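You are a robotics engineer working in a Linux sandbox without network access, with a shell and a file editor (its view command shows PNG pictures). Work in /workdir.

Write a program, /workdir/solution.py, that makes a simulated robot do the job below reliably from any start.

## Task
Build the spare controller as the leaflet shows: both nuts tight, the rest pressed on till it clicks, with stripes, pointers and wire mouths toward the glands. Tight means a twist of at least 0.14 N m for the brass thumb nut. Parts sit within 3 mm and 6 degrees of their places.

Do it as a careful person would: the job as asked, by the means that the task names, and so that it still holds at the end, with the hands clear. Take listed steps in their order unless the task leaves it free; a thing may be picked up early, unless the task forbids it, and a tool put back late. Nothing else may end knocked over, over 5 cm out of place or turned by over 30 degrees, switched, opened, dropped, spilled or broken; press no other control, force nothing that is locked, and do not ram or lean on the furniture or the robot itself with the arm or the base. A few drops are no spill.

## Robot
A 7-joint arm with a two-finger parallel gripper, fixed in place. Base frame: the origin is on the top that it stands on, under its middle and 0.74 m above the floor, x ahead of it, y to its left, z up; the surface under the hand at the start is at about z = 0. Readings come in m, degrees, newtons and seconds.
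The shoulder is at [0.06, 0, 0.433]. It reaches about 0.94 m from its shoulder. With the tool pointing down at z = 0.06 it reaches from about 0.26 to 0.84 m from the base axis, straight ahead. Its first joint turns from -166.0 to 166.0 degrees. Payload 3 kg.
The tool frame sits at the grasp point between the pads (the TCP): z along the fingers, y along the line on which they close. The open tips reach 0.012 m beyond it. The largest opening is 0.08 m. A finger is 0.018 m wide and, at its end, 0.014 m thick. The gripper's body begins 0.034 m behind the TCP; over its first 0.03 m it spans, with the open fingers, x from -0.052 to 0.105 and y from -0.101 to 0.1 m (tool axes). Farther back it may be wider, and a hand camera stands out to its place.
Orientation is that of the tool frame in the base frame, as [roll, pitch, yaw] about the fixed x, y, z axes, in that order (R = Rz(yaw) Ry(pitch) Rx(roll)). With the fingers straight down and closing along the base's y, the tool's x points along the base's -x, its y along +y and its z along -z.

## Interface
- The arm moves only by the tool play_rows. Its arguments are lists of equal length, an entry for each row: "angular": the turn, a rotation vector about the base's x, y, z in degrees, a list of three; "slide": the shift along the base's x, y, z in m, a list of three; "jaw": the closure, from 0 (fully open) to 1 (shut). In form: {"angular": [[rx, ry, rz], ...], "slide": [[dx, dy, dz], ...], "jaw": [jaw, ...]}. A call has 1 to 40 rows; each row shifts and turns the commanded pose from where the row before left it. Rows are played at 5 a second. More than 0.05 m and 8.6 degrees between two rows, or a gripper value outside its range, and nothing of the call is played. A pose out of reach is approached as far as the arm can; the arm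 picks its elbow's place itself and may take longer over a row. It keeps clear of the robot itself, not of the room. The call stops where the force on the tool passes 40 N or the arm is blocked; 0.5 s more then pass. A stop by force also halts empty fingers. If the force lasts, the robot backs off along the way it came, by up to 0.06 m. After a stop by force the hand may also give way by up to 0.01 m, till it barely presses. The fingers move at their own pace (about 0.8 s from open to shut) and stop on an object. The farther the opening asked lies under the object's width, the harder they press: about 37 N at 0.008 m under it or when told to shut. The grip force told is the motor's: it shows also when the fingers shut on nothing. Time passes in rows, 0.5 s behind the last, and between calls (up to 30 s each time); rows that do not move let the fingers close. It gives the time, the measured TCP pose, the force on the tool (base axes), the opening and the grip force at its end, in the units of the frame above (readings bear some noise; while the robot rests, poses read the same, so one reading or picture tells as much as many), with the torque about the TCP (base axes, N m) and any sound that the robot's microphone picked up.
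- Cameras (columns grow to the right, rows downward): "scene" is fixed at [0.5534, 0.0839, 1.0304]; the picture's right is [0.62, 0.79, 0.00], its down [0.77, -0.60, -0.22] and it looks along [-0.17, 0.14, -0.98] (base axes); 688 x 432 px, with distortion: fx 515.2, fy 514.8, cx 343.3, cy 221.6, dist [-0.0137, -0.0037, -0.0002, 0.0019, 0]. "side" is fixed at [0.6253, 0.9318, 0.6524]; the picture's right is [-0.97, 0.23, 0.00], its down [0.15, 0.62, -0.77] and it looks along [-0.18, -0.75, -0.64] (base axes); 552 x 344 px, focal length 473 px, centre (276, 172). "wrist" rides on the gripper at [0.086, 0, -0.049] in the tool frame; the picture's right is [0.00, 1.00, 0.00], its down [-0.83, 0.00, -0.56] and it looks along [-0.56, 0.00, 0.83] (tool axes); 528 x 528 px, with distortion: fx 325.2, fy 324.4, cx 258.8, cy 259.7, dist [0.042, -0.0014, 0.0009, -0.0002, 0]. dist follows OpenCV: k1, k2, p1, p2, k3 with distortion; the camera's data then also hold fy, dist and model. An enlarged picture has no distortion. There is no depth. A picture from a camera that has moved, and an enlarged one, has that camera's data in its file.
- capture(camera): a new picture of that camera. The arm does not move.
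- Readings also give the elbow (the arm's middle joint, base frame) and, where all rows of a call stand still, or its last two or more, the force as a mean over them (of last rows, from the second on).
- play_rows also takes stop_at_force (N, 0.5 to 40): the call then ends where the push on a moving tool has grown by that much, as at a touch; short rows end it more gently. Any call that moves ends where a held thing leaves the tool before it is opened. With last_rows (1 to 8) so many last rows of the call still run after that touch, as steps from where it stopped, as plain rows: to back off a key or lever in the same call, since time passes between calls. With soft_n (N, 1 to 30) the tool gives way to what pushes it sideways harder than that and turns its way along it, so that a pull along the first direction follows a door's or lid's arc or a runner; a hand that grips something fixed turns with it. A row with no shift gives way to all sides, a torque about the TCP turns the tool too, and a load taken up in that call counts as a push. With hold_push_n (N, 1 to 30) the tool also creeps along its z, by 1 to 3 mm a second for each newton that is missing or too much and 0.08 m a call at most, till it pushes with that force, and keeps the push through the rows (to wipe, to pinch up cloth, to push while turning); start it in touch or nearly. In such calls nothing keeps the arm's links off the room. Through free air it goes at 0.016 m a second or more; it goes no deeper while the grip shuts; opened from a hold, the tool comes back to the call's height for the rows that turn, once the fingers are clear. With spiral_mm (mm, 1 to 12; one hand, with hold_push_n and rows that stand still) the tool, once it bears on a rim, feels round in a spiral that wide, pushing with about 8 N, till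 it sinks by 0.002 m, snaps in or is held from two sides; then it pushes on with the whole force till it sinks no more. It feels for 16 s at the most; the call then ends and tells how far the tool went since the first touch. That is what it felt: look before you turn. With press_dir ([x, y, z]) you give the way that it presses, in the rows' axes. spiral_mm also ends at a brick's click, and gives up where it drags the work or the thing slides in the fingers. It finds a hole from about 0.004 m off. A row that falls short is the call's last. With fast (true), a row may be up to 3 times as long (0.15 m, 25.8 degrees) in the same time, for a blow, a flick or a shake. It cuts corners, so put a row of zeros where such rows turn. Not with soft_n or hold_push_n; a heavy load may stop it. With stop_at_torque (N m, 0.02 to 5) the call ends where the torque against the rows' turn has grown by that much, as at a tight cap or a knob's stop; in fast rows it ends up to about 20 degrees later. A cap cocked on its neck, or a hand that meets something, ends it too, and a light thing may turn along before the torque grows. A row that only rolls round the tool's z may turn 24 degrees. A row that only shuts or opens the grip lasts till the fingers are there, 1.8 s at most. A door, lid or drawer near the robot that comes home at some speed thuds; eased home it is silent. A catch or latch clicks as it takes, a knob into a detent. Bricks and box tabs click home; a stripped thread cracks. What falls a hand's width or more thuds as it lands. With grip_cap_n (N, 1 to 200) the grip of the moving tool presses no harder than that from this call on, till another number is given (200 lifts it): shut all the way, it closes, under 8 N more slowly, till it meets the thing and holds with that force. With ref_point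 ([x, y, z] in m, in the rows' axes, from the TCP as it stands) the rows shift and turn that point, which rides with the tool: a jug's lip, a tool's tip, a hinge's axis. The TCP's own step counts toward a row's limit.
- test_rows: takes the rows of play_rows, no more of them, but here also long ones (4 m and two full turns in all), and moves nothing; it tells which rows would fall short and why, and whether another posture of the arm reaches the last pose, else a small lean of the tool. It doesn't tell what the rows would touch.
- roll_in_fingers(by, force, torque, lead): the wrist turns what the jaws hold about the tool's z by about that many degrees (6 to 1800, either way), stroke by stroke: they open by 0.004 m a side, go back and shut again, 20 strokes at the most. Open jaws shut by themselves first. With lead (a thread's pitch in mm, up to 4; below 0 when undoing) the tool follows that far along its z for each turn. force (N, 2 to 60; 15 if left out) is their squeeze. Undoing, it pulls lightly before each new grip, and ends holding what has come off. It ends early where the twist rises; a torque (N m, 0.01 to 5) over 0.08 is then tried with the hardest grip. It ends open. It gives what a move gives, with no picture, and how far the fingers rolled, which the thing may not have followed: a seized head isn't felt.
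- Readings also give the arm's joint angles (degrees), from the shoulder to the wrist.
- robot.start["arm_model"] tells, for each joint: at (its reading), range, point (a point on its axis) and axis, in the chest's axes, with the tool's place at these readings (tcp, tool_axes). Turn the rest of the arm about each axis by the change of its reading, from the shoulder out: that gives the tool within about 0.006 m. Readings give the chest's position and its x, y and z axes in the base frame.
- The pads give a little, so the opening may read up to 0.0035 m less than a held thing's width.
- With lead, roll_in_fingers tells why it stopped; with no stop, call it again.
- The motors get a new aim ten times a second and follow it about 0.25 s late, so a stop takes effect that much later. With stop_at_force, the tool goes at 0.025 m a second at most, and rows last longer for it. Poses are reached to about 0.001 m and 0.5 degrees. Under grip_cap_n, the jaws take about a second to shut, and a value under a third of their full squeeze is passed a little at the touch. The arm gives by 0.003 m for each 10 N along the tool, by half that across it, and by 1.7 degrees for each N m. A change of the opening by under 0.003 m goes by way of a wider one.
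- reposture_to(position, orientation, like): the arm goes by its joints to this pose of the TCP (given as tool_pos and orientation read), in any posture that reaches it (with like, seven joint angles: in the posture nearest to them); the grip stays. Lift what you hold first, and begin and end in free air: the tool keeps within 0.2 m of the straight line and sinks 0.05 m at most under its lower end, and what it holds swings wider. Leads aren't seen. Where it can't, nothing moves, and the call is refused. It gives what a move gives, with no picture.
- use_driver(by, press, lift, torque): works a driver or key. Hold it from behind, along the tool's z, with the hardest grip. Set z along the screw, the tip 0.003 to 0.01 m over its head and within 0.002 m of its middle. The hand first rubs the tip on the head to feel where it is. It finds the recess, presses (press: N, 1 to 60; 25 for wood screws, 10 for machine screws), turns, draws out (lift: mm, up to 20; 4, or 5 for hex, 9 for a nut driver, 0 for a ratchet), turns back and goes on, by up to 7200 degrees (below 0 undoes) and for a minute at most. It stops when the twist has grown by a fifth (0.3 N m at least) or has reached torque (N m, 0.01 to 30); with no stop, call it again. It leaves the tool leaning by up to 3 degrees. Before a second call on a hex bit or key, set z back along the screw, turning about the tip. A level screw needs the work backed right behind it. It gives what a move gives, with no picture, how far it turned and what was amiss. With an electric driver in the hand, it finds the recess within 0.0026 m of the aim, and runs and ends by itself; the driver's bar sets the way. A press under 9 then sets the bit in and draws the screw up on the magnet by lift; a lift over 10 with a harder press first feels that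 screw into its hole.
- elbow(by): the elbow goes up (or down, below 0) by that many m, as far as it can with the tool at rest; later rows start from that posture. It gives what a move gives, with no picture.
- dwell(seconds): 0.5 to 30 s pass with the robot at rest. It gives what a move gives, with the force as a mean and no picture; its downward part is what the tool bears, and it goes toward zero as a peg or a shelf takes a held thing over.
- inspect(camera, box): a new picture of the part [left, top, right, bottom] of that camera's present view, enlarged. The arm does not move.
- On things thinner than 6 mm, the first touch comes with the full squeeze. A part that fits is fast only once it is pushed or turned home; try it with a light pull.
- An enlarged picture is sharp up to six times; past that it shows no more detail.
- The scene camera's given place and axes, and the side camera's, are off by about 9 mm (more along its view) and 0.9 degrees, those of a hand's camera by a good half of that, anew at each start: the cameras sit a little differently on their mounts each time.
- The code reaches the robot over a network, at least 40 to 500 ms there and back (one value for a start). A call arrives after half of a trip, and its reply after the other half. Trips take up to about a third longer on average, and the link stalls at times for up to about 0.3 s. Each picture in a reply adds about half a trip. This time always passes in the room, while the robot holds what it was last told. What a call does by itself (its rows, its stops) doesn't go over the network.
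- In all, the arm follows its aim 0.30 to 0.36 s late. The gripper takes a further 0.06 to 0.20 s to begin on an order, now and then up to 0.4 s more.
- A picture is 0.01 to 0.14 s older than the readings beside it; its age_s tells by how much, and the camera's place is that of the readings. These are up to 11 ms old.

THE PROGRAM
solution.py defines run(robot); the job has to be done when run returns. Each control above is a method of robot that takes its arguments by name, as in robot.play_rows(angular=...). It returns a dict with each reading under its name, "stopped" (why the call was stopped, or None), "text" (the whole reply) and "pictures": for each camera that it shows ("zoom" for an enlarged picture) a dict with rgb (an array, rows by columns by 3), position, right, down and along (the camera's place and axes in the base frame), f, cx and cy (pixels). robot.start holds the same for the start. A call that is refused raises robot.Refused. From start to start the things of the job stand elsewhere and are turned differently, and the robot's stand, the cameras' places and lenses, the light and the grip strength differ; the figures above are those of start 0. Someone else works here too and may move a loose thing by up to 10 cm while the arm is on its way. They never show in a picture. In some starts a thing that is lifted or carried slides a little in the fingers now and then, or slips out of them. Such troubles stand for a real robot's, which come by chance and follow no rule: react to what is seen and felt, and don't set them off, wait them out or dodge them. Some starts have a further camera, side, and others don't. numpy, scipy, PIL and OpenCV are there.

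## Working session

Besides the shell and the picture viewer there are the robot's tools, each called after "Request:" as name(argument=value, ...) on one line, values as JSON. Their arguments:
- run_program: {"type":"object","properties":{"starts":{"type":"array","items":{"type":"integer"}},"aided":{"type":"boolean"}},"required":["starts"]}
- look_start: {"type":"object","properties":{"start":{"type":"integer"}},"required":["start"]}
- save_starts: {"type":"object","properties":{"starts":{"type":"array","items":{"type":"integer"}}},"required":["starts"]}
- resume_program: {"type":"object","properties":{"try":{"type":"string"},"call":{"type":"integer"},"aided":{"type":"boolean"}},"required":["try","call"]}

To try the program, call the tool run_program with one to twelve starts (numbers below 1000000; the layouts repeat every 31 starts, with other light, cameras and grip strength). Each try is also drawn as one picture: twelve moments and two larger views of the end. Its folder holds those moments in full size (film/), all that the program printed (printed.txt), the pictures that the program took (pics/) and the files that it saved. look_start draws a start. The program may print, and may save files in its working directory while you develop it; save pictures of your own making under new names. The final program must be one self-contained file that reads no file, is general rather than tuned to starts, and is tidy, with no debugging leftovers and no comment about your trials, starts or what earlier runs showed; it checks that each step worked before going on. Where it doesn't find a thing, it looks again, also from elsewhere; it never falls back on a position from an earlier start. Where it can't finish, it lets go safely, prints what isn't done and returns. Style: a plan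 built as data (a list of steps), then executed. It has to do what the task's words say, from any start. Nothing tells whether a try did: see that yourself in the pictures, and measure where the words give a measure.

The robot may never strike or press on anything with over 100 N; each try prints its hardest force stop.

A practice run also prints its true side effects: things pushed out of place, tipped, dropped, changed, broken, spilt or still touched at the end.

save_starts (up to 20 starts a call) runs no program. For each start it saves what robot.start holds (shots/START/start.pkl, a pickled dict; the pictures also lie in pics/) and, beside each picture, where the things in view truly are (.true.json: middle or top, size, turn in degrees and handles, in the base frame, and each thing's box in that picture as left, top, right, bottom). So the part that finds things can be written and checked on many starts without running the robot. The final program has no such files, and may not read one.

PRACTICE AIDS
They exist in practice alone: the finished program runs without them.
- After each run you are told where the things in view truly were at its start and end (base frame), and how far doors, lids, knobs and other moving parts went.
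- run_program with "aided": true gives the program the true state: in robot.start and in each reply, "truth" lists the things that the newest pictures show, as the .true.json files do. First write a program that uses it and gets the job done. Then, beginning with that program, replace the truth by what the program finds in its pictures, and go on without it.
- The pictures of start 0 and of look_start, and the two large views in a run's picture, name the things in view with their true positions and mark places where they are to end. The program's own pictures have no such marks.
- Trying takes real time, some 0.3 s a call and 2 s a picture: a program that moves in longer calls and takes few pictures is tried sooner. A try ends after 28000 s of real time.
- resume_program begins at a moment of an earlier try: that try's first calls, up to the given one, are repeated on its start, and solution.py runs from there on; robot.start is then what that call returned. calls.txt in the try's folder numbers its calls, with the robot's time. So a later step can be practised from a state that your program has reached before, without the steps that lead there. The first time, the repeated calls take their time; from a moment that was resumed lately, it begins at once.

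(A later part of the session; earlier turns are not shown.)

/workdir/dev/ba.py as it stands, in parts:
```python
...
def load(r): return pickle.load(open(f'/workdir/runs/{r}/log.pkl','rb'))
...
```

View /workdir/runs/044_start146/film.png

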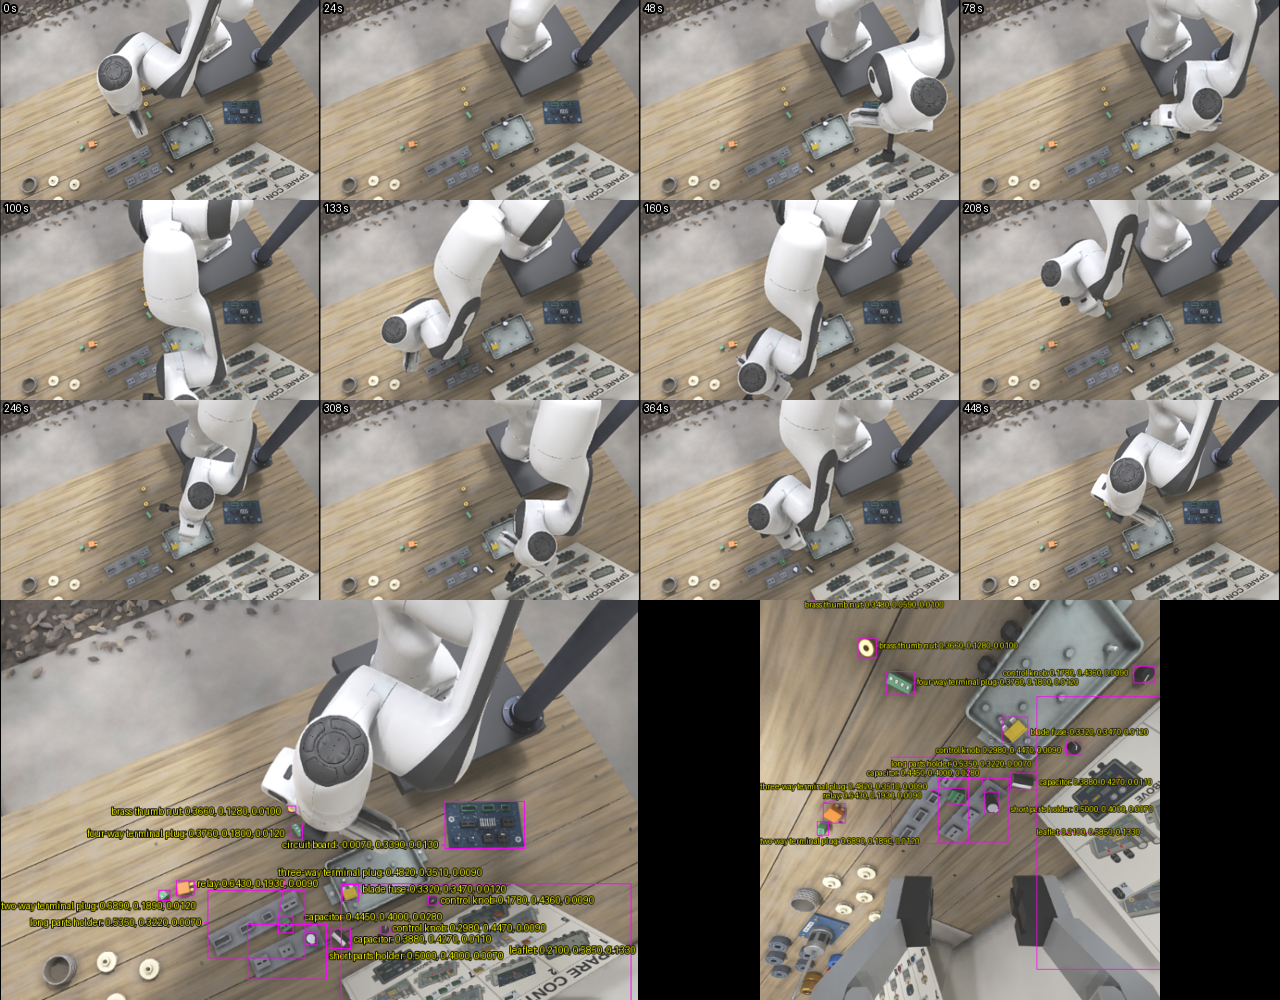

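```bash
cd /workdir; cat src/08_scene.py src/04_world.py
```

```text
# ---------------------------------------------------------------- what is where

class Thing:
    def __init__(self, kind, pose):
        self.kind, self.pose, self.seat = kind, pose, None

    @property
    def loose(self):
        return self.seat is None and (self.kind in PARTS or self.kind in FLAT_THINGS)

    @property
    def centre(self):
        return apply(self.pose, self.kind.centre)

    @property
    def placed(self):
        return self.kind.shape, self.pose

    def distance(self, points, most=1e3):
        return self.kind.shape.distance(apply(inverse(self.pose), points), most)


class Bench:
    """What wide views tell of the table: where it is, where it is bare, and how high unknown things may be."""

    STEP = 5

    def __init__(self, views, things):
        rows, columns = np.indices(np.array(Terrain.CELLS) // self.STEP)
        self.places = np.dstack([columns + 0.5, rows + 0.5, 0 * rows]) * self.STEP + np.r_[Terrain.CORNER, 0]
        verdicts = [self.verdict(view, things) for view in views]
        wooden, unknown = self.votes(views, verdicts, self.places)
        self.bare = (wooden >= 2) & (wooden > 2 * unknown)
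        standing = self.opened(unknown > wooden, 3)
        self.top = cv2.blur(np.float32(wooden > unknown) - 1.5 * np.float32(standing), (51, 51)) > 0.02
        heights = 140 * np.float32(self.opened(standing, 6))  # shiny things mirror the wood and seem too low
        for level in range(10, 281, 10):
            heights[standing] = np.maximum(heights[standing], level)
            wooden, unknown = self.votes(views, verdicts, self.places[standing] + Z * level)
            standing[standing] = unknown > wooden
        self.heights = np.zeros(Terrain.CELLS, np.int16)
        self.raise_to(heights)

    @staticmethod
    def opened(mask, size):
        return cv2.morphologyEx(np.uint8(mask), cv2.MORPH_OPEN, np.ones((size, size), np.uint8)) > 0

    @staticmethod
    def verdict(view, things):
        """For each pixel: 1 where it shows wood, -1 where it shows something unknown, else 0."""
        wooden = cv2.medianBlur(np.uint8(view.paint_odds[..., CHANNEL["wood"]] > -0.7 * ODDS), 5) > 0
        known = np.any([view.covered(thing.kind.shape.solids, thing.pose, 3) for thing in things], 0)
        return np.where(known, 0, np.where(wooden, 1, -1)) * view.usable

    @staticmethod
    def votes(views, verdicts, points):
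        said = np.array([view.read(verdict, points) for view, verdict in zip(views, verdicts)])
        return (said > 0).sum(0), (said < 0).sum(0)

    def holds(self, points):
        columns, rows = np.moveaxis((points[..., :2] - Terrain.CORNER) // self.STEP, -1, 0).astype(int)
        return self.top[np.clip(rows, 0, len(self.top) - 1), np.clip(columns, 0, self.top.shape[1] - 1)]

    def raise_to(self, heights):
        fine = cv2.resize(np.int16(heights), Terrain.CELLS[::-1], interpolation=cv2.INTER_NEAREST)
        np.maximum(self.heights, fine, out=self.heights)

    def add_tops(self, views, things, place):
        """Add what seems to float over the table round a place: of a shiny thing only the top may show."""
        verdicts = [self.verdict(view, things) * self.holds(view.on_level(np.indices(view.size).T, 0)) for view in views]
        near = np.linalg.norm(self.places - place, axis=2) < 220
        for level in range(40, 161, 10):
            wooden, unknown = self.votes(views, verdicts, self.places[near] + Z * level)
            floating = near.copy()
            floating[near] = (unknown >= 2) & (unknown > 2 * wooden)
            self.raise_to(level * self.opened(floating, 4))

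    def forget(self, point, radius):
        """What stands at that point has become known."""
        cv2.circle(self.heights, (point[:2] - Terrain.CORNER).astype(int).tolist(), int(radius), 0, -1)


class Scene:
    """The things on the table, as the hand's camera finds them."""

    LOOKS = np.array([pointing_down(side, tilt) for side in range(0, 360, 30) for tilt in (-20, 0, 20)]).repeat(4, 0)
    SIGHTS = np.tile([(0, -0.45), (0, 0.05), (0.45, -0.3), (-0.45, -0.3)], (36, 1))  # past the fingers
    LEVELS = np.arange(4, 50, 3)

    def __init__(self, arm):
        self.arm, self.mount, self.chance = arm, arm.mount, np.random.default_rng(0)
        self.things, self.futile = [Thing(PLATE, np.eye(4))], []
        self.wood = self.bench = self.case = None

    def of(self, *kinds):
        return [thing for thing in self.things if thing.kind in kinds]

    def loose(self, *kinds):
        return [thing for thing in self.of(*kinds) if thing.loose]

    def add(self, kind, pose):
        thing = Thing(kind, pose)
        self.things.append(thing)
        return thing

    def lose(self, thing, why="isn't where it was expected"):
        """Give up what is known of a thing, so that it is sought anew."""
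        self.things.remove(thing)
        raise Trouble(f"the {thing.kind.name} {why}", thing.centre)

    def around(self, point, reach=70, but=None):
        """The placed shapes that may hide something near a point."""
        return [thing.placed for thing in self.things if thing is not but and thing.distance([point], reach)[0] < reach]

    def terrain(self, *without, ground=0, brush=0):
        """The heights of the known things; with brush, the leaflet is taken as that much lower than it is."""
        return Terrain([(thing.kind.bulk, shift(0, 0, -brush * (thing.kind is LEAFLET)) @ thing.pose)
                        for thing in self.things if thing not in without], ground)

    def airspace(self, floor):
        """The terrain with the unknown things in it, and nowhere lower than the floor."""
        return self.terrain(ground=np.maximum(self.bench.heights, floor) if self.bench else 275)

    def go(self, goal, floor=45, slack=6):
        """Lift the hand clear of what is under it and take it to the goal."""
        arm = self.arm
        buried = self.terrain(ground=floor).depth(apply(arm.pose, arm.points()), 10)
        if buried > 2:
            arm.rise(min(buried + 3, 140), step=20)
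        arm.travel(goal, self.airspace(floor), slack)

    def picture(self, target=None, field=None, past_hand=True):
        """A view from where the hand is: all that it shows, or that many mm around the target."""
        arm, lens = self.arm, self.arm.lens
        if field is None:
            reply = arm.robot.capture(camera="wrist")
        else:
            seen, size = apply(inverse(arm.pose @ self.mount), target), np.array(lens["rgb"].shape[1::-1])
            half = min(lens["f"] * field / 2 / seen[2], size.min() / 2 - 1)
            middle = np.clip((lens["cx"], lens["cy"]) + lens["f"] * seen[:2] / seen[2], half, size - 1 - half)
            reply = arm.robot.inspect(camera="wrist", box=np.r_[middle - half, middle + half].astype(int).tolist())
        picture = next(iter(reply["pictures"].values()))
        view = View(picture, camera_pose(picture) @ inverse(arm.mount), self.mount)
        for shape, pose in arm.in_view() if past_hand else ():
            view.usable[view.covered(shape.solids, view.tool @ pose, view.focus / 25)] = 0
        if target is not None:
            judge_paints(view, self.wood, view.scale(target))
        return view

    def looks(self, target, distance, field=None, slant=35, spin=0):
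        """Views of a place from one side after another; with spin, the hand is also turned between them."""
        arm, tools = self.arm, self.LOOKS.copy()
        room = max(0.78 - field / 2 / distance, 0) if field else 0.2
        sights = unit(np.c_[np.clip(self.SIGHTS, -room, room), np.ones(len(tools))])
        rays = np.einsum("nij,nj->ni", (tools @ self.mount)[:, :3, :3], sights)
        tools[:, :3, 3] = target - rays * distance - tools[:, :3, :3] @ self.mount[:3, 3]
        joints, costs = arm.kinematics.solve(tools)
        costs += self.airspace(130).sunk(tools, arm.points(), 10)
        near = [part for part in self.of(*PARTS) if np.linalg.norm(part.centre - target) < 12]
        line = target - rays[:, None] * np.arange(8, distance, 3)[:, None]
        costs += np.minimum(self.terrain(*near).depth(line, 0), 15) / 3
        costs += np.abs(np.degrees(np.arccos(-rays[:, 2])) - slant) / 10 + 0.5 * self.chance.random(len(tools))
        while costs.min() < 40:
            best = (costs + np.minimum(np.abs(joints - arm.joints).max(1) / 30, 6)).argmin()
            apart = np.degrees(np.arccos(np.clip(rays @ rays[best], -1, 1)))
            costs += np.maximum(0, 1.65 * slant - apart) / 6 + spin * np.maximum(0, tools[:, :3, 0] @ tools[best, :3, 0])
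            costs[best] = np.inf
            with contextlib.suppress(Unreachable):
                self.go(tools[best], 130, 25)
                yield self.picture(target, field)

    def look(self, count, *arguments, **options):
        return list(itertools.islice(self.looks(*arguments, **options), count))

    def survey(self):
        """Wide views from high up, all round the arm's reach."""
        views, along = [], unit(np.array([110 + 60 * self.chance.random(), 0, -480]))
        bearings = np.linspace(-87.5, 87.5, 8) + self.chance.uniform(-6, 6)
        for bearing in bearings[::1 if heading(self.arm.pose[:3, 3]) < 0 else -1]:
            right, camera = unit(np.cross(-Y * np.sign(bearing), along)), shift(400, 0, 480)
            camera[:3, :3] = np.c_[right, np.cross(along, right), along]
            with contextlib.suppress(Unreachable):
                self.go(turn(Z * bearing) @ camera @ inverse(self.mount), slack=25)
                views.append(self.picture())
        self.wood = wood_hue(views) if self.wood is None else self.wood
        for view in views:
            judge_paints(view, self.wood, view.focus / 480)
        return views

    def survey_site(self):
        """Wide views of the table around the case."""
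        targets = apply(self.case.pose, [(x, -60, 0) for x in (-300, -60, 180, 420)])
        targets = sorted(targets, key=lambda target: np.linalg.norm(target - self.arm.pose[:3, 3]))
        return [view for target in targets for view in self.look(2, target, 450, slant=20)]

    def scout(self, place):
        """Look at what stands round a place that the surveys may have shown poorly."""
        self.bench.add_tops(self.look(4, place + 50 * Z, 380, slant=17, spin=2), self.things, place)

    @staticmethod
    def claim(views, things):
        """Keep what known things cover from being taken for something new."""
        for view, thing in itertools.product(views, things):
            solids, grown = thing.kind.shape.solids, view.focus / view.range
            if thing.kind in (LEAFLET, PLATE):
                view.paint_odds[view.covered(solids, thing.pose, 3 * grown)] = 0
            for paint in ("black", "green", "yellow", "brass", "orange", "grey"):
                own = [solid for solid in solids if solid.paint == paint or (solid.paint, paint) == ("any", "black")]
                if own:
                    odds = view.paint_odds[..., CHANNEL[paint]]
                    np.minimum(odds, -ODDS // 5, out=odds, where=view.covered(own, thing.pose, grown))

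    def find_case(self):
        """Find the case and the leaflet, learn from the case how the camera sits on the hand, and return the views."""
        self.things, self.bench, self.case = self.of(PLATE), None, None
        wide = self.survey()
        places = [place for _, place in peaks(wide, "pale", (300, 0), 700, [10], 80, 0.5)]
        pose, support = find_flat(CASE, wide, places[:12])
        if support > 0.05:
            self.case, leaflet = self.add(CASE, pose), self.add(LEAFLET, find_leaflet(wide, pose))
            wide += self.survey_site()
            self.bench = Bench(wide, self.things)
            close = self.look(4, self.case.centre, 300, 300, spin=3)
            showing = [view for view in wide if view.shows(pose[:3, 3])]
            pose, mount, support = calibrate(pose, close + showing[:4], self.arm.mount)
            if support > 0.12 and likeness(CASE.shape, pose, close)["black"] > 0:
                self.case.pose, self.mount = pose, mount
                for view in wide + close:
                    view.pose = view.tool @ mount
                leaflet.pose = find_leaflet(wide + close, pose)
                return wide + close
        self.case = None
        raise Trouble("the case wasn't found")

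    def find_lying(self, kind, views, middle, reach):
        """Add a flat thing that these views show on the table, if they do."""
        found = peaks(views, kind.paint, middle, reach, [4], FLAT_THINGS[kind], -0.3)
        pose, support = find_loose(kind, views, [place for _, place in found if self.bench.holds(place)][:8])
        if support > 0.16 and all(gap(pose, thing.pose)[0] > 40 for thing in self.of(*FLAT_THINGS)):
            self.claim(views, [self.add(kind, pose)])

    def study(self, place, paint):
        """Look closely at a place and add the loose part of that paint that lies there, if there is one."""
        views, found = [], []
        for view, least in zip(itertools.islice(self.looks(place, 250, 130), 3), (-0.05, 0.15, 0.3)):
            views.append(view)
            self.claim([view], self.things)
            found = peaks(views, paint, place, 36, self.LEVELS, 12, least)
            if not found:
                break
        if len(views) < 2 or not found:
            return None
        place = max(found, key=lambda peak: peak[0] - np.linalg.norm(peak[1][:2] - place[:2]) / 30)[1]
        ground = self.terrain(*self.of(PLATE)).under(ring(place, 18), 0).min()
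        others = self.around(place)
        fits = find_part([kind for kind in PARTS if kind.paint == paint], views, place, others, ground * (ground > 1))
        if not fits or fits[0].support < 0.2 or likeness(fits[0].kind.shape, fits[0].pose, views, others)[paint] < 0.5:
            return None
        part = Thing(fits[0].kind, fits[0].pose)
        fixtures = [thing for thing in self.things if thing not in self.loose(*PARTS)]
        if any(np.median(thing.distance(ring(part.centre, 11))) < 2 for thing in fixtures):
            return None
        twins = [thing for thing in self.loose(*PARTS) if np.linalg.norm(thing.centre - part.centre) < 8]
        self.things = [thing for thing in self.things if thing not in twins] + [part]
        self.bench.forget(part.centre, part.kind.shape.radius + 12)
        return part

    def restudy(self, thing):
        """Look closely at a loose thing and correct its pose."""
        if thing.kind in PARTS:
            self.things.remove(thing)
            if not self.study(thing.centre, thing.kind.paint):
                raise Trouble(f"the {thing.kind.name} isn't where it was put", thing.centre)
        else:
            pose, support = find_loose(thing.kind, self.look(3, thing.centre, 270, 250), [thing.centre])
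            if support < 0.16:
                self.lose(thing)
            thing.pose = pose

    def lacking(self):
        """The kinds of which fewer are known than there are."""
        known = [thing.kind for thing in self.things] + [self.arm.load and self.arm.load.kind]
        return [kind for kind in (*FLAT_THINGS, *PARTS) if known.count(kind) < PARTS.get(kind, 1)]

    def pursue(self, kind, views, middle, reach):
        """Study the likeliest places in these views until all parts of a kind are known."""
        def visits(place, earlier):
            return sum(paint == kind.paint and np.linalg.norm(place[:2] - other[:2]) < 20 for paint, other in earlier)

        def doubt(strength, place):
            return max(0, np.linalg.norm(place - self.case.centre) - 350) / 200 + 0.5 * visits(place, self.futile) - strength

        misses = []
        while kind in self.lacking() and len(misses) < 4:
            found = sorted(peaks(views, kind.paint, middle, reach, self.LEVELS[::3], 12, 0.1), key=lambda peak: doubt(*peak))
            places = [place for _, place in found
                      if self.bench.holds(place) and 150 < np.hypot(*place[:2]) < 960 and not visits(place, misses)]
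            if not places:
                break
            known, part = len(self.things), self.study(places[0], kind.paint)
            self.claim(views, [part] if part else [])
            if len(self.things) == known:
                misses.append((kind.paint, places[0]))
        self.futile += misses

    def renew(self, views, middle, reach):
        """Forget the loose things that these wide views show to be gone, and seek what is lacking round the middle."""
        for thing in self.loose(*PARTS, *FLAT_THINGS):
            showing = [view for view in views if view.shows(thing.centre) and np.linalg.norm(view.eye - thing.centre) < 600]
            others = self.around(thing.centre, 300, thing)
            if len(showing) > 1 and likeness(thing.kind.shape, thing.pose, showing, others)[thing.kind.paint] < -0.1:
                self.things.remove(thing)
        self.claim(views, self.things)
        for kind in self.lacking():
            if kind in FLAT_THINGS:
                self.find_lying(kind, views, middle, reach)
        for kind in self.lacking():
            if kind in PARTS:
                self.pursue(kind, views, middle, reach)

    def search_round(self, place):
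        """Seek a single lacking part right at a place; unless that is all, look at everything round it."""
        lacking, place = self.lacking(), place * (1, 1, 0) + 15 * Z
        if not (len(lacking) == 1 and lacking[0] in PARTS and self.study(place, lacking[0].paint)) or self.lacking():
            self.renew(self.look(3, place, 380, slant=25), place, 260)

    def search_table(self):
        self.renew(self.survey() + self.survey_site(), self.case.centre, 750)

    def take_stock(self):
        """Find the case, the board, the holders and the parts."""
        views = self.find_case()
        self.renew(views, self.case.centre, 750)
        if self.lacking():
            self.search_table()
        self.bench = Bench(views, self.things)

    def confirm(self, thing):
        """Check a thing's pose on a view from where the hand is, unless it is hidden there, and follow it a little."""
        shape, others = thing.kind.shape, self.around(thing.centre, but=thing)
        view = self.picture(thing.centre, 2 * shape.radius + 25)
        pose, support = fit_edges(shape, thing.pose, [view], (2.5, 1.5, 1), (1, 1, 1e-3, 1e-3, 1e-3, 2), others=others)
        if len(support) * shape.spacing > 50:
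            coloured = likeness(shape, pose, [view], others)[thing.kind.paint] > 0.2  # a gleam may hide its colour
            if support.mean() < (0.15 if coloured else 0.28):
                self.lose(thing)
            thing.pose = pose

    def measure_hold(self):
        """The load's pose in the fingers, as a view of it shows, and its edges' support."""
        hold = self.arm.load
        kind, shape, fingers = hold.kind, hold.kind.shape, self.arm.in_view()[:2]
        view = self.picture(apply(self.arm.pose @ hold.pose, shape.middle), 2 * shape.radius + 20, past_hand=False)
        view.pose = self.mount
        fits = [fit_hold(kind, hold.pose[None], view, fingers)]
        if fits[0][1] < 0.3 and kind in PARTS:
            turned = hold.swivelled(hold.lean - np.arange(-15, 106, 15)).pose
            guesses = np.concatenate([shift(x, 0, z) @ turned for x, z in ((0, 0), (3, 2), (-2, -3))])
            fits.append(fit_hold(kind, guesses, view, fingers))
        pose, support = max(fits, key=lambda fit: fit[1])
        lean = Hold(kind, pose).lean
        if kind in (CAPACITOR, KNOB) and abs(lean) < 40:
            pose = find_spin(kind, pose, view, fingers)
        elif kind is CAPACITOR and lean > 0:
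            pose = find_stripe(pose, view)
        return pose, support


# ---------------------------------------------------------------- the hand and the room

TIP = 12.3  # how far the fingers reach beyond the TCP
SIDEWAYS = np.eye(4)[:, [1, 2, 0, 3]]  # draws an outline in y and z along x
FINGER = Shape([block(0, 7, 18, 14, -6, TIP, "any"),
                Solid([(0, -36), (26, -36), (26, -23), (14, -6), (0, -6)], -10.5, 10.5, "any", SIDEWAYS)], 4)
PALM = Shape([block(0, 0, 48, 202, -50, -34, "any"), block(0, 0, 64, 204, -110, -46, "any"),
              block(-42, 0, 24, 30, -86, -48, "any"), post(0, 0, 110, -240, -110, "any", 8),
              Solid([(60, -72), (98, -47), (115, -70), (80, -100), (30, -100)][::-1], -25, 25, "any", FRONT)], 14)


def hull_points(shape):
    return np.r_[shape.corners, shape.edges.points, shape.skin(1.3 * shape.spacing).points]


FINGER_POINTS, PALM_POINTS = hull_points(FINGER), hull_points(PALM)


def finger_points(opening):
    one = FINGER_POINTS + Y * opening / 2
    return np.r_[one, one * (1, -1, 1)]


def carried(poses, points):
    """The points under each pose of a batch."""
    poses = np.asarray(poses, np.float32)
    return (poses[..., :3, :] @ np.float32(np.c_[points, np.ones(len(points))].T)).swapaxes(-1, -2)


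def hand_points(opening):
    return np.r_[PALM_POINTS, finger_points(opening)]


class Terrain:
    """The heights of placed solids over the table, in cells of 1 mm."""

    CORNER, CELLS = (-400, -1100), (2200, 1550)

    def __init__(self, placed, ground=0):
        self.heights = np.zeros(self.CELLS, np.int16)  # in tenths of a mm
        outlines = [apply(pose, solid.corners) for solids, pose in placed for solid in solids]
        for corners in sorted(outlines, key=lambda corners: corners[:, 2].max()):
            hull = cv2.convexHull(np.round(16 * (corners[:, :2] - self.CORNER)).astype(np.int32))
            cv2.fillConvexPoly(self.heights, hull, 10 * float(corners[:, 2].max()), shift=4)
        np.maximum(self.heights, 10 * np.int16(ground), out=self.heights)

    def under(self, points, margin):
        """The least heights at these places that keep that margin from everything."""
        columns, rows = (np.clip(points[..., k] - (self.CORNER[k] - 0.5), 0, self.CELLS[1 - k] - 1).astype(np.int32)
                         for k in (0, 1))
        if not rows.size:
            return np.zeros(rows.shape)
        top, left = max(0, rows.min() - margin), max(0, columns.min() - margin)
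        window = self.heights[top:rows.max() + margin + 1, left:columns.max() + margin + 1]
        form = cv2.getStructuringElement(cv2.MORPH_ELLIPSE if margin < 7 else cv2.MORPH_RECT, (2 * margin + 1,) * 2)
        heights = cv2.dilate(window, form).take((rows - top) * window.shape[1] + columns - left) * np.float32(0.1)
        return heights + np.where((heights > 0) | (margin >= 7), np.float32(margin), np.float32(0.8))

    def depth(self, points, margin):
        """How deep each set of points comes within that margin of anything; 0 if it stays clear."""
        return np.maximum(0, (self.under(points, margin) - points[..., 2]).max(-1))

    def sunk(self, poses, points, margin):
        """That depth for the same points under each pose of a batch."""
        batches = np.array_split(poses, 1 + len(poses) // 200)
        return np.concatenate([self.depth(carried(some, points), margin) for some in batches])
```

```bash
cd /workdir; ls runs/044_start146/pics | grep png | tail -22 | tr '\n' ' '; cat dev/pic.py; cat dev/probe.py; cat /tmp/b.py; cat src/02_models.py
```

```text
216_zoom.png 218_zoom.png 221_zoom.png 223_zoom.png 225_zoom.png 227_zoom.png 229_zoom.png 231_zoom.png 235_zoom.png 238_zoom.png 240_zoom.png 242_zoom.png 245_zoom.png 247_zoom.png 250_zoom.png 252_zoom.png 254_zoom.png 256_zoom.png 259_zoom.png 261_zoom.png 263_zoom.png 265_zoom.png # pic.py RUN:n,n,... RUN:n ...  -> /tmp/p.png ; overlays the believed load / things
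from e import *
ims=[]; plain='-p' in sys.argv; size=int(os.environ.get('S',400)); cols=int(os.environ.get('C',4))
for a in [a for a in sys.argv[1:] if ':' in a]:
    r,ns=a.split(':'); D=load(r)
    for n in ns.split(','):
        lo,hi=(n.split('-')*2)[:2]
        for i,l in enumerate(D['log']):
            if int(lo)<=l['n']<=int(hi):
                v=view_of(D,i); items=[]
                if not plain:
                    if l['load'] and 'examine' in l['tag']: items=[(KINDS[l['load'][0]].shape,v.tool@l['load'][1])]
                    else: items=[(KINDS[k].shape,p) for k,p in l['things'] if KINDS[k] in PARTS and v.shows(p[:3,3]) or k=="case" and "-c" in sys.argv]
                im=draw(v,items); im=cv2.resize(im,(size,size),interpolation=cv2.INTER_AREA); cv2.putText(im,f"{r[-3:]} {l['n']} {l['tag'][-20:]}",(3,14),0,.5,(0,255,255),1); ims.append(im)
cv2.imwrite('/tmp/p.png',grid(ims,cols,size))
# probe.py START body.py : solution + START constant + body
import sys,pickle,base64,zlib,subprocess,numpy as np
st=pickle.load(open(f'/workdir/shots/{sys.argv[1]}/start.pkl','rb')); st.pop('truth',None)
st['pictures']={'wrist':{**st['pictures']['wrist'],'rgb':np.zeros((528,528,0))}}
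open('/tmp/pr.py','w').write(f"\nimport base64,zlib,pickle\nnp.set_printoptions(precision=1,suppress=True,linewidth=200)\nSTART=pickle.loads(zlib.decompress(base64.b64decode({base64.b64encode(zlib.compress(pickle.dumps(st)))!r})))\n")
subprocess.run(['./mk','/tmp/pr.py',sys.argv[2]],cwd='/workdir')
class Wrap:
    def __init__(s,r): s.r=r; s.Refused=r.Refused; s.start={**START,**{k:v for k,v in r.start.items() if k!='pictures'}}
    def __getattr__(s,n):
        def f(**k):
            r=getattr(s.r,n)(**k)
            print(n,r['t'],r['tool_pos'],r['contact_force'],r['stopped'],[(t['centre'],t['tilt']) for t in r.get('truth',[]) if 'knob' in t['name'] and t['centre'][0]>.7]); return r
        return f
def run(robot):
    arm=Arm(Wrap(robot)); arm.jaw=1.0
    arm.rise(6); d=np.array([853.6,183.9,0])-apply(arm.pose,[-9,0,TIP])*(1,1,0); print(d); way=np.array([-.707,.707,0])
    g=shift(d)@arm.aim; arm.glide(g,step=3,rest=2); arm.settle(g); arm.feel(above(g,-10),3,1)
    arm.play(arm.STILL.repeat(6,0),hold_push_n=5,press_dir=[0,0,-1])
    for _ in range(5): arm.glide(shift(way*6)@arm.aim,step=1.5,hold_push_n=5,press_dir=[0,0,-1],stop_at_force=25)
    arm.aim=arm.pose; arm.rise(60,step=6)


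# ---------------------------------------------------------------- the things of the job
# Case and board share a frame: x along the long side, the glands toward -y.
# A part's origin is where it bears on its seat, with z up and its marked side toward -y.

FRONT = turn(X * 90)  # stands an outline up, facing -y
PIN = 7.4  # the length of pins, blades and plug feet
FLOOR, RIM, WALL = 8.0, 25.5, 65.0  # the case's inner level, its height, and half its depth
POST = 16.0  # the board's level in the case
STUDS = ((-72, 36), (72, -14))
SOCKET = 10.0  # the sockets' level on the board
WAY = 7.62  # the plugs' pitch


def pair(x, y, apart, width, depth, z, paint):
    return [mark(oblong(x + side * apart, y, width, depth), z, paint) for side in (-1, 1)]


def pins(apart, width, depth, paint):
    return [block(side * apart, 0, width, depth, -PIN, 0, paint) for side in (-1, 1)]


def case_solids():
    outer, inner = oblong(0, 0, 191.7, 129.8, 9.2), oblong(0, 0, 185.2, 123.2, 6.7)
    solids = [Solid([outer[k - 1], outer[k], inner[k], inner[k - 1]], 3, RIM, "pale") for k in range(len(outer))]
    solids.append(Solid(inner, 3, FLOOR, "pale"))
    for x, y in STUDS + ((-72, -42), (72, -42), (72, 42), (0, 36), (0, -36), (40, 0), (-40, 0)):
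        solids.append(post(x, y, 11, FLOOR, POST - 0.2, "pale", 16, taper=0.8))
    solids += [post(x, y, 5, POST - 1, 30.5, "steel", 12) for x, y in STUDS]
    for side in (-1, 1):
        solids += [block(105 * side, 0, 22, 43.4, 0, 4.3, "pale"), post(107 * side, 0, 8.7, 4, 9.6, "steel", 12)]
    return solids + [post(x, 13.7, 19, WALL - 1, WALL + 18.5, "black", 12, place=FRONT) for x in (-50, -12, 32)]


def board_solids():
    solids = [block(0, 0, 166, 104, 0, 2, "blue")]
    for x, y in STUDS:
        solids += [mark(circle(x, y, 13.5), 2, "steel"), mark(circle(x, y, 6.6), 2.02, "any")]
    for x in (-36, -4):
        solids += [block(x, 32.7, 22, 17.6, 2, SOCKET, "black"), mark(oblong(x, 25.3, 8.1, 2.7), SOCKET, "white")]
        solids += pair(x, 33, 5, 4.9, 4.9, SOCKET, "black")
    solids += [block(-52, -2.2, 25, 18.5, 2, SOCKET, "black")] + pair(-52, -2, 6, 8.7, 4.1, SOCKET, "black")
    solids += [block(38, -0.1, 30.6, 11.2, 2, SOCKET, "black")] + pair(38, 0, 8, 10.8, 4.2, SOCKET, "black")
    for x, ways in ((-50, 2), (-12, 3), (32, 4)):
        solids.append(block(x, -36, ways * WAY + 3.2, 13, 2, SOCKET, "green"))
        solids.append(mark(oblong(x, -36, ways * WAY - 0.6, 9.2), SOCKET, "any"))
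    for x in (34, 66):
        solids += [block(x, 34, 12, 12, 2, 9.7, "blue"), post(x, 34, 5, 9.7, 20, "steel", 12)]
    return solids + [block(5 * fin, 1, 2, 18, 2, 26, "steel") for fin in range(-3, 4)]


def short_holder_solids():
    solids = [block(0, 0, 156, 48, 0, 5, "grey", bevel=1)]
    for x in (-55, 0):
        solids += [block(x, 0, 27, 22, 5, 14, "grey")] + pair(x, 0, 5, 4.2, 4.2, 14, "any")
    return solids + [block(55, 0, 30, 23, 5, 14, "grey")] + pair(55, 0, 6, 8.2, 3.5, 14, "any")


def long_holder_solids():
    solids = [block(0, 0, 204, 48, 0, 5, "grey", bevel=1), block(-78, 0, 35, 16, 5, 14, "grey")]
    for x, ways in ((-25.75, 2), (22.5, 3), (78.5, 4)):
        solids += [block(x, 0, ways * WAY + 7.1, 17, 5, 14, "grey"), mark(oblong(x, 0, ways * WAY + 0.9, 10), 14, "any")]
    return solids + pair(-78, 0, 8, 10, 3.4, 14, "any")


def capacitor_solids():
    around = np.radians(np.linspace(-116, -64, 4))
    arc = np.c_[np.cos(around), np.sin(around)]
    stripe = Solid(np.r_[11.2 * arc, 9.2 * arc[[-1, 0]]], 0.9, 34.1, "white", bevel=0.3)
    body = post(0, 0, 21.8, 0, 34, "black", bevel=1, place=turn(Z * 7.5))
    return [body, stripe, mark(circle(0, 0, 17.2), 34, "steel")] + pins(5, 2, 2, "steel")


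def plug_solids(ways):
    solids = [block(0, 0, ways * WAY + 0.7, 14, 0, 17, "green", bevel=0.6),
              block(0, 0, ways * WAY - 1.2, 8, -PIN, 0, "green")]
    for x in (np.arange(ways) - (ways - 1) / 2) * WAY:
        solids += [mark(circle(x, 0.7, 5.4, 16), 17, "steel"), mark(oblong(x, 7.3, 5.1, 5.1), 7, "black", FRONT)]
    return solids


class Kind:
    """A sort of thing: its shape and chief paint, and for a part the size of its body.

    alike is the least turn about z after which it looks the same, bulk what the hand keeps clear of,
    handle the middle and size of what the pads bear on, and entry how far it goes into or onto its seat."""

    def __init__(self, name, solids, paint, size=None, alike=360, is_round=False, spacing=0.8, bulk=None,
                 handle=None, entry=PIN):
        self.name, self.paint, self.size, self.alike, self.is_round = name, paint, size, alike, is_round
        self.shape, self.bulk, self.entry = Shape(solids, spacing), bulk or solids, entry
        self.centre = Z * size[2] / 2 if size else self.shape.middle
        self.handle = np.array(handle or (self.centre, size or 3 * [0]), float)
        self.pins = self.shape.corners[self.shape.corners[:, 2] < -1]


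CASE = Kind("case", case_solids(), "pale", spacing=2.0, bulk=case_solids()  # its corners are given a wide berth
            + [block(0, 63.3 * side, 191.7, 3.2, 3, RIM, "any") for side in (-1, 1)]
            + [block(94.2 * side, 0, 3.2, 129.8, 3, RIM, "any") for side in (-1, 1)])
CASE_BLOCK = Shape([Solid(oblong(0, 0, 191.7, 129.8, 9.2), 3, RIM, "not wood"), block(0, 0, 232, 43.4, 0, 4.3, "not wood")]
                   + [post(x, 13.7, 19, WALL - 1, WALL + 17, "not wood", 8, place=FRONT) for x in (-50, -12, 32)])
BOARD = Kind("circuit board", board_solids(), "blue", spacing=1.5, handle=((0, 1, 14), (32, 18, 24)), entry=14.5)
SHORT_HOLDER = Kind("short holder", short_holder_solids(), "grey", spacing=1.5)
LONG_HOLDER = Kind("long holder", long_holder_solids(), "grey", spacing=1.5)
LEAFLET = Kind("leaflet", [block(0, 151, 422, 302, -1, 0, "not wood", place=turn(X * 61))], "not wood", spacing=5.0,
               bulk=[block(0, 100 + 0.277 * z, 426, 200 - 0.554 * z, 0, z + 4, "any") for z in range(0, 265, 4)]
               + [block(0, 684, 3000, 1000, 0, 1000, "any")])  # with the wall behind it
PLATE = Kind("robot's plate", [block(-26, 42.5, 346, 345, 68, 102, "not wood"), post(0, 0, 270, 0, 68, "not wood", 16)],
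             "not wood")

CAPACITOR = Kind("capacitor", capacitor_solids(), "black", (22, 22, 34), is_round=True)
RELAY = Kind("relay", [block(0, 0, 24, 18, 0, 25, "orange", bevel=0.7)] + pins(6, 6, 1.4, "brass"),
             "orange", (24, 18, 25), alike=180)
FUSE = Kind("fuse", [block(0, 0, 28, 8.2, 0, 18, "yellow", bevel=0.6), block(0, 0, 29.2, 9.2, 18, 21, "yellow", bevel=0.5)]
            + pins(8, 8, 1.4, "steel"), "yellow", (29.2, 9.2, 21), alike=180, handle=((0, 0, 19.5), (29.2, 9.2, 3)))
PLUGS = {ways: Kind(f"{ways}-way plug", plug_solids(ways), "green", (ways * WAY + 0.7, 14, 17)) for ways in (2, 3, 4)}
KNOB = Kind("knob", [post(0, 0, 16.2, 0, 15.3, "black"), post(0, 0, 14.4, 14, 16.8, "black"),
                     mark(oblong(0, -3.6, 1.5, 7.3), 16.8, "white"), mark(oblong(0, 8.5, 1.5, 15), 8.2, "white", FRONT)],
            "black", (15.6, 15.6, 16.8), is_round=True, spacing=0.6, handle=((0, 0, 7.7), (16.2, 16.2, 15.3)), entry=9.5)
NUT = Kind("thumb nut", [post(0, 0, 11.7, 0, 9, "brass"), post(0, 0, 18.8, 9, 19, "brass", bevel=0.7),
                         mark(circle(0, 0, 5.9), 19, "black")],
           "brass", (19, 19, 19), alike=0, is_round=True, handle=((0, 0, 14), (18.8, 18.8, 10)), entry=12.5)
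PARTS = {CAPACITOR: 2, RELAY: 1, FUSE: 1, PLUGS[2]: 1, PLUGS[3]: 1, PLUGS[4]: 1, KNOB: 2, NUT: 2}
FLAT_THINGS = {BOARD: 70, LONG_HOLDER: 40, SHORT_HOLDER: 40}  # with the width of a patch of their paint
HOLDERS = {CAPACITOR: (SHORT_HOLDER, (-55, 0)), RELAY: (SHORT_HOLDER, (55,)), FUSE: (LONG_HOLDER, (-78,))}
```

Request:
save_starts(starts=[146,140,168])

```text
shots/146: start.pkl, pics/000_scene.true.json, pics/000_wrist.true.json, pics/000_side.true.json
shots/140: start.pkl, pics/000_scene.true.json, pics/000_wrist.true.json, pics/000_side.true.json
shots/168: start.pkl, pics/000_scene.true.json, pics/000_wrist.true.json, pics/000_side.true.json
```

```bash
cd /workdir; python3 - <<'E'
import cv2,glob,numpy as np,json
fs=sorted(glob.glob('runs/044_start146/pics/*zoom.png'))[-6:]
ims=[cv2.resize(cv2.imread(f),(480,480),interpolation=cv2.INTER_AREA) for f in fs]
cv2.imwrite('/tmp/p.png',np.vstack([np.hstack(ims[:3]),np.hstack(ims[3:])]))
for t in json.load(open('shots/146/pics/000_scene.true.json')) if 1 else []:
    if isinstance(t,dict) and 'fuse' in t.get('name',''): print(t)
E
cat dev/hook.py res dev/s3.py; cat src/03_view.py | head -90
```

```text
# ======== development only
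import pickle,time,os,traceback,resource
np.set_printoptions(precision=2,suppress=True,linewidth=200)
LOG=[]; TRUTH={}; STATES={}; FULL=[]; RESUME=None; ONLY=None; LIMIT=3000; SAVED={}
NAMES={'capacitor':'capac','relay':'relay','fuse':'blade fuse','2-way plug':'two-way','3-way plug':'three-way','4-way plug':'four-way','knob':'control knob','thumb nut':'thumb nut','circuit board':'circuit b','short holder':'short parts','long holder':'long parts'}
KINDS={k.name:k for k in (CASE,BOARD,SHORT_HOLDER,LONG_HOLDER,LEAFLET,PLATE,*PARTS)}
BORING=('t','tool_pos','orientation','contact_force','ft_torque','gripper_width','grasp_force','joint angles','elbow','chest position','chest axes','stops so far',"joints allow a turn about the tool's z of",'mean force')
class Enough(Exception): pass
class Spy:
    def __init__(s,r): s.r=r; s.start=r.start; s.Refused=r.Refused; s.n=0; s.truth=[]; s.t=0; s.tag=''; s.t0=r.start.get('t',0)
    def __getattr__(s,name):
        f=getattr(s.r,name)
        def call(**k):
            if s.t-s.t0>LIMIT: raise Enough()
            s.n+=1
            try: r=f(**k)
            except s.Refused as e: say('REFUSED',name,str(e)[:150]); raise
            s.t=r.get('t',s.t)
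            if name in('capture','inspect'):
                s.truth=r.get('truth') or []
                for t in s.truth:
                    if 'centre' in t: TRUTH[t['name'],tuple(np.round(t['centre'],2))]=t
                p=dict(list(r['pictures'].values())[0]); del p['rgb']; L=JOB.arm.load
                LOG.append(pickle.dumps(dict(n=s.n,pic=p,tool=pose_of(r) if 'tool_pos' in r else None,truth=s.truth,w=r.get('gripper_width'),load=L and (L.kind.name,L.pose),tag='/'.join(STACK),things=[(t.kind.name,t.pose) for t in JOB.scene.things])))
            else:
                o={a:b for a,b in k.items() if a not in('slide','angular','jaw','position','orientation','like')}; P=pose_of(r)
                FULL.append(f"{s.n} {s.t:.0f} {'/'.join(STACK[-2:])} {name if name!='play_rows' else len(k['jaw'])} {o or ''} {np.round(P[:3,3],1)} t{angle(-P[:3,2],Z):.0f} F{r['contact_force']} w{r['gripper_width']*1000:.1f} "+' | '.join(l for l in r['text'].split('\n') if l.split(':')[0] not in BORING)+f" ## J{np.round(r['joint angles']).astype(int).tolist()} T{r.get('ft_torque')} g{r.get('grasp_force')}")
            return r
        return call
def say(*a): _print(f'[{SPY.n} {SPY.t:.0f}]',*a,flush=True); FULL.append('>> '+' '.join(map(str,a)))
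def note(*a): FULL.append('>> '+' '.join(map(str,a)))
_print=print; print=say
def versus(kind,pose):
    T=[t for t in SPY.truth if NAMES.get(kind.name,'??') in t['name'] and 'centre' in t]
    if not T or pose is None: return ''
    c=apply(pose,kind.shape.middle); t=min(T,key=lambda t:np.linalg.norm(np.array(t['centre'])*1000-c))
    dy=(heading(pose[:3,0])-t['yaw']+180)%360-180; dy=0 if not kind.alike else (dy+90)%180-90 if kind.alike==180 else dy
    return f"err {(c-np.array(t['centre'])*1000).round(1)} yaw {dy:.0f} tilt {angle(pose[:3,2],Z):.0f}/{t['tilt']}"
STACK=[]
def wrap(owner,name,after=None,stack=False):
    f=owner[name] if isinstance(owner,dict) else getattr(owner,name)
    def g(*a,**k):
        if stack: STACK.append(name)
        try: r=f(*a,**k)
        finally:
            if stack: STACK.pop()
        if after: after(r,*a,**k)
        return r
    if isinstance(owner,dict): owner[name]=g
    else: setattr(owner,name,g)
def dump():
    scene=JOB.scene
    pickle.dump(dict(log=[pickle.loads(l) for l in LOG],truth=list(TRUTH.values()),nominal=scene.arm.mount,mount=scene.mount,wood=scene.wood,things=STATES[min(STATES)]['things'] if STATES else [(t.kind.name,t.pose,t.seat) for t in scene.things],start={k:v for k,v in SPY.start.items() if k!='pictures'},last=state('end')),open('log.pkl','wb'))
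    pickle.dump(STATES,open('states.pkl','wb')); open('full.txt','w').write('\n'.join(FULL)+'\n')
def state(title):
    S=JOB.scene; B=S.bench
    if B: return dict(title=title,things=[(t.kind.name,t.pose,t.seat) for t in S.things],mount=S.mount,nominal=JOB.arm.mount,wood=S.wood,heights=B.heights[::5,::5].copy(),bare=np.packbits(B.bare),top=np.packbits(B.top),aim=JOB.arm.aim,jaw=JOB.arm.jaw,start=START)
def restore(st):
    S=JOB.scene; S.things=[]
    for n,p,l in st['things']: S.add(KINDS[n],p).seat=l if isinstance(l,np.ndarray) else None
    S.case=S.of(CASE)[0]; S.mount=st['mount']; JOB.arm.mount=st['nominal']; S.wood=st['wood']; JOB.arm.jaw=st['jaw']
    B=S.bench=Bench.__new__(Bench); rows,columns=np.indices(np.array(Terrain.CELLS)//5); B.places=np.dstack([columns+.5,rows+.5,0*rows])*5+np.r_[Terrain.CORNER,0]
    B.heights=cv2.resize(np.int16(st['heights']),Terrain.CELLS[::-1],interpolation=cv2.INTER_NEAREST); B.bare,B.top=(np.unpackbits(st[k]).reshape(rows.shape)>0 for k in('bare','top'))
for n in 'drag come_down pick examine swivel let_go set_down enter press_in press_with_tips sits screw recover withdraw'.split(): wrap(Job,n,stack=True)
for n in 'go study restudy confirm survey survey_site'.split(): wrap(Scene,n,stack=True)
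wrap(Arm,'relax',stack=True)
wrap(Arm,'settle',lambda r,s,g,**k: note('settled',twist_between(g,s.pose).round(2)),True)
wrap(globals(),'calibrate',lambda r,p,v,n: note('calibrate',round(r[2],3),twist_between(n,r[1]).round(1),round(heading(r[0][:3,0]),1)))
wrap(globals(),'find_loose',lambda r,k,*a: note('flat',k.name,round(r[1],2),versus(k,r[0])))
LAST={}
wrap(globals(),'likeness',lambda r,*a: LAST.__setitem__('like',r))
wrap(globals(),'fit_edges',lambda r,*a,**k: LAST.__setitem__('fit',r))
wrap(globals(),'find_part',lambda r,*a,**k: LAST.__setitem__('part',r and round(r[0].support,2)))
def studied(r,s,place,paint): note('study',paint,place.round(),r and f"{r.kind.name} {r.centre.round()} t{angle(r.pose[:3,2],Z):.0f} {versus(r.kind,r.pose)} like {LAST['like'][paint]:.2f}",'sup',LAST.pop('part',None))
wrap(Scene,'study',studied)
def conf(f):
    def g(s,t):
        p=t.pose
        try: f(s,t)
        finally: note('confirm',t.kind.name,twist_between(p,LAST['fit'][0]).round(1),round(LAST['fit'][1].mean(),2),round(LAST['like'][t.kind.paint],2),versus(t.kind,t.pose))
    return g
Scene.confirm=conf(Scene.confirm)
def held(r,s):
    h=s.arm.load; k=h.kind; note('hold',k.name,'moved',twist_between(h.pose@shift(k.centre),r[0]@shift(k.centre)).round(1),round(r[1],2),f'lean {Hold(k,r[0]).lean:.0f}',versus(k,s.arm.pose@r[0]))
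wrap(Scene,'measure_hold',held)
wrap(globals(),'fit_seated',lambda r,k,seat,v,o: (note if r[1] and in_seat(k,r[0],seat) else say)('seated',k.name,len(v),r[1],twist_between(seat,r[0]).round(1),round(LAST['fit'][1].mean(),2),round(LAST['like'][k.paint],2),versus(k,r[0]),'click' if JOB.arm.clicked else ''))
wrap(Job,'enter',lambda r,s,seat,w: (note if r else say)('enter',s.arm.load.kind.name,r,twist_between(seat@inverse(s.arm.load.pose),s.arm.pose).round(1)))
def gf(r,s,t,*a): note('grasp',t.kind.name,t.centre.round(),f'{r.cost:.1f}',r.cost<np.inf and f"lean {r.hold.lean:.0f} w {r.hold.width:.0f} bite {r.hold.bite:.1f} spare {r.spare} {'ROUGH' if r.hold.rough else ''}")
wrap(Planner,'grasp_for',gf)
wrap(Planner,'next_move',lambda r,*a: note('move',r[0]))
wrap(Scene,'take_stock',lambda r,s: say('stock lacking',[k.name for k in s.lacking()],resource.getrusage(0).ru_maxrss//1000,'MB'))
def perf(f):
    def g(s,st):
        global RESUME
        if RESUME:
            if st.title!=RESUME['title']: return True
            restore(RESUME); RESUME=None
        if ONLY and ONLY[0]<=0: return True
        if ONLY: ONLY[0]-=1
        if s.scene.bench: STATES[SPY.n]=state(st.title)
        note('STEP',st.title,f'{SPY.t:.0f}'); r=f(s,st); dump(); return r
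    return g
Job.perform=perf(Job.perform)
_init=Job.__init__
def init(s,robot):
    global JOB; JOB=s; _init(s,robot)
Job.__init__=init
_run=run
def run(robot):
    global SPY,START
    SPY=Spy(robot); START={k:v for k,v in robot.start.items() if k not in('pictures','truth')}; t0=time.time(); c0=time.process_time()
    if RESUME:
        START=RESUME['start']; SPY.start={**robot.start,'arm_model':START['arm_model'],'chest position':START['chest position'],'pictures':{'wrist':START['lens']}}
    else: START['lens']={**robot.start['pictures']['wrist'],'rgb':np.zeros((528,528,0))}
    try: _run(SPY)
    except Enough: say('TIME LIMIT')
    except Exception: say(traceback.format_exc()[-1200:])
    finally: say('end',len(LOG),'pictures',round(time.time()-t0),'s real',round(time.process_time()-c0),'s cpu',resource.getrusage(0).ru_maxrss//1000,'MB'); dump()
#!/usr/bin/env python3
# res RUN [title-prefix [steps]] : list states or build solution.py to resume at one
import sys,glob,pickle,subprocess,base64,zlib
d=glob.glob(f'/workdir/runs/{sys.argv[1]}*')[0]; S=pickle.load(open(d+'/states.pkl','rb'))
if len(sys.argv)<3: print({n:s['title'] for n,s in S.items()}); sys.exit()
n=[n for n,s in S.items() if s['title'].startswith(sys.argv[2])][0]
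open('/tmp/res.py','w').write(f"import base64,zlib\nRESUME=pickle.loads(zlib.decompress(base64.b64decode({base64.b64encode(zlib.compress(pickle.dumps(S[n])))!r})))\n"+(f"ONLY=[{sys.argv[3]}]\n" if len(sys.argv)>3 else ''))
subprocess.run(['./mk','dev/hook.py','/tmp/res.py']+sys.argv[4:],cwd='/workdir'); print('resume',d.split('/')[-1],'call',n)
from e import *
def state_scene(run,title=None):
    S_=pickle.load(open(glob.glob(f'/workdir/runs/{run}*/states.pkl')[0],'rb'))
    st=[s for s in S_.values() if title is None or s['title'].startswith(title)][-1 if title is None else 0]
    D=dict(start=st['start'],nominal=st['nominal']); S=Scene(FakeArm(D)); S.things=[]
    for n,p,l in st['things']: S.add(KINDS[n],p).seat=l if isinstance(l,np.ndarray) else None
    S.case=S.of(CASE)[0]; S.mount=st['mount']; S.wood=st['wood']
    B=S.bench=Bench.__new__(Bench); rows,columns=np.indices(np.array(Terrain.CELLS)//5); B.places=np.dstack([columns+.5,rows+.5,0*rows])*5+np.r_[Terrain.CORNER,0]
    B.heights=cv2.resize(np.int16(st['heights']),Terrain.CELLS[::-1],interpolation=cv2.INTER_NEAREST); B.bare,B.top=(np.unpackbits(st[k]).reshape(rows.shape)>0 for k in('bare','top'))
    return S


# ---------------------------------------------------------------- pictures and edge fitting

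def camera_pose(picture):
    pose = shift(1000 * np.asarray(picture["position"]))
    axes = np.stack([picture[name] for name in ("right", "down", "along")], 1)
    pose[:3, :3] = Rotation.from_matrix(axes).as_matrix()
    return pose


class View:
    """One picture without distortion, taken from that tool pose by a camera on that mount."""

    def __init__(self, picture, tool, mount):
        self.rgb, self.focus = picture["rgb"], float(picture["f"])
        self.centre = np.array([picture["cx"], picture["cy"]], float)
        self.size = np.array(self.rgb.shape[1::-1])
        self.usable = np.full(self.rgb.shape[:2], 255, np.uint8)
        self.lens = np.array([[self.focus, 0, self.centre[0]], [0, self.focus, self.centre[1]], Z])
        if "dist" in picture:
            real = self.lens.copy()
            real[1, 1] = picture.get("fy", self.focus)
            self.rgb, self.usable = (cv2.undistort(image, real, np.asarray(picture["dist"], float), None, self.lens)
                                     for image in (self.rgb, self.usable))
        self.usable = cv2.erode(self.usable // 255, np.ones((7, 7), np.uint8), borderValue=0)
        self.tool, self.pose = tool, tool @ mount
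        self.paint_odds = self.range = None

    @property
    def eye(self):
        return self.pose[:3, 3]

    def project(self, points):
        seen = (points - self.eye) @ self.pose[:3, :3]
        return self.centre + self.focus * seen[..., :2] / np.maximum(seen[..., 2:], 1.0)

    def rays(self, pixels):
        pixels = (np.asarray(pixels, float) - self.centre) / self.focus
        return unit(np.concatenate([pixels, np.ones_like(pixels[..., :1])], -1) @ self.pose[:3, :3].T)

    def on_level(self, pixels, z):
        rays = self.rays(pixels)
        return self.eye + rays * (z - self.eye[2]) / np.minimum(rays[..., 2:], -1e-3)

    def read(self, image, points):
        """An image's values where the points appear; those beyond it get its border's."""
        columns, rows = np.moveaxis(np.clip(self.project(points) + 0.5, 0, self.size - 1).astype(int), -1, 0)
        return image[rows, columns]

    def shows(self, points):
        return self.read(self.usable, points) > 0

    def covered(self, solids, pose, grown=0):
        """The pixels that these solids cover, and so many more around them."""
        mask = np.zeros_like(self.usable)
        for solid in solids:
            corners = apply(pose, solid.corners)
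            depths = (corners - self.eye) @ self.pose[:3, 2] - 5
            if depths.max() > 0:
                one, other = solid.edges[depths[solid.edges[:, :2]].prod(1) < 0, :2].T  # edges that pass by the camera
                shares = (depths[one] / (depths[one] - depths[other]))[:, None]
                ahead = np.r_[corners[depths > 0], corners[one] + shares * (corners[other] - corners[one])]
                outline = self.project(ahead).round().astype(np.int32)
                cv2.fillConvexPoly(mask, cv2.convexHull(outline), 1)
        return cv2.dilate(mask, np.ones((2 * round(grown) + 1,) * 2, np.uint8)) > 0

    def scale(self, point):
        """Pixels for each mm at that point."""
        return self.focus / max((point - self.eye) @ self.pose[:3, 2], 1.0)

    def blurred(self, sigma):
        return self.blur_level(max(0, round(2 * np.log2(max(sigma, 0.1) / 0.7))))

    @functools.lru_cache(12)
    def blur_level(self, level):
        return cv2.GaussianBlur(self.rgb.astype(np.float32), (0, 0), 0.7 * 2 ** (level / 2))


def sample(image, pixels):
    """The image's values at a two-dimensional array of pixel places."""
    return cv2.remap(image, pixels.astype(np.float32), None, cv2.INTER_LINEAR, borderMode=cv2.BORDER_REPLICATE)


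CONTRASTS = np.array([[0.58, 2, 0], [0.58, -2, 2], [0.58, 0, -2]])  # a change of hue counts more than a shadow


class EdgeSearch:
    """The colour steps that a view shows beside the edges of a placed shape."""
```

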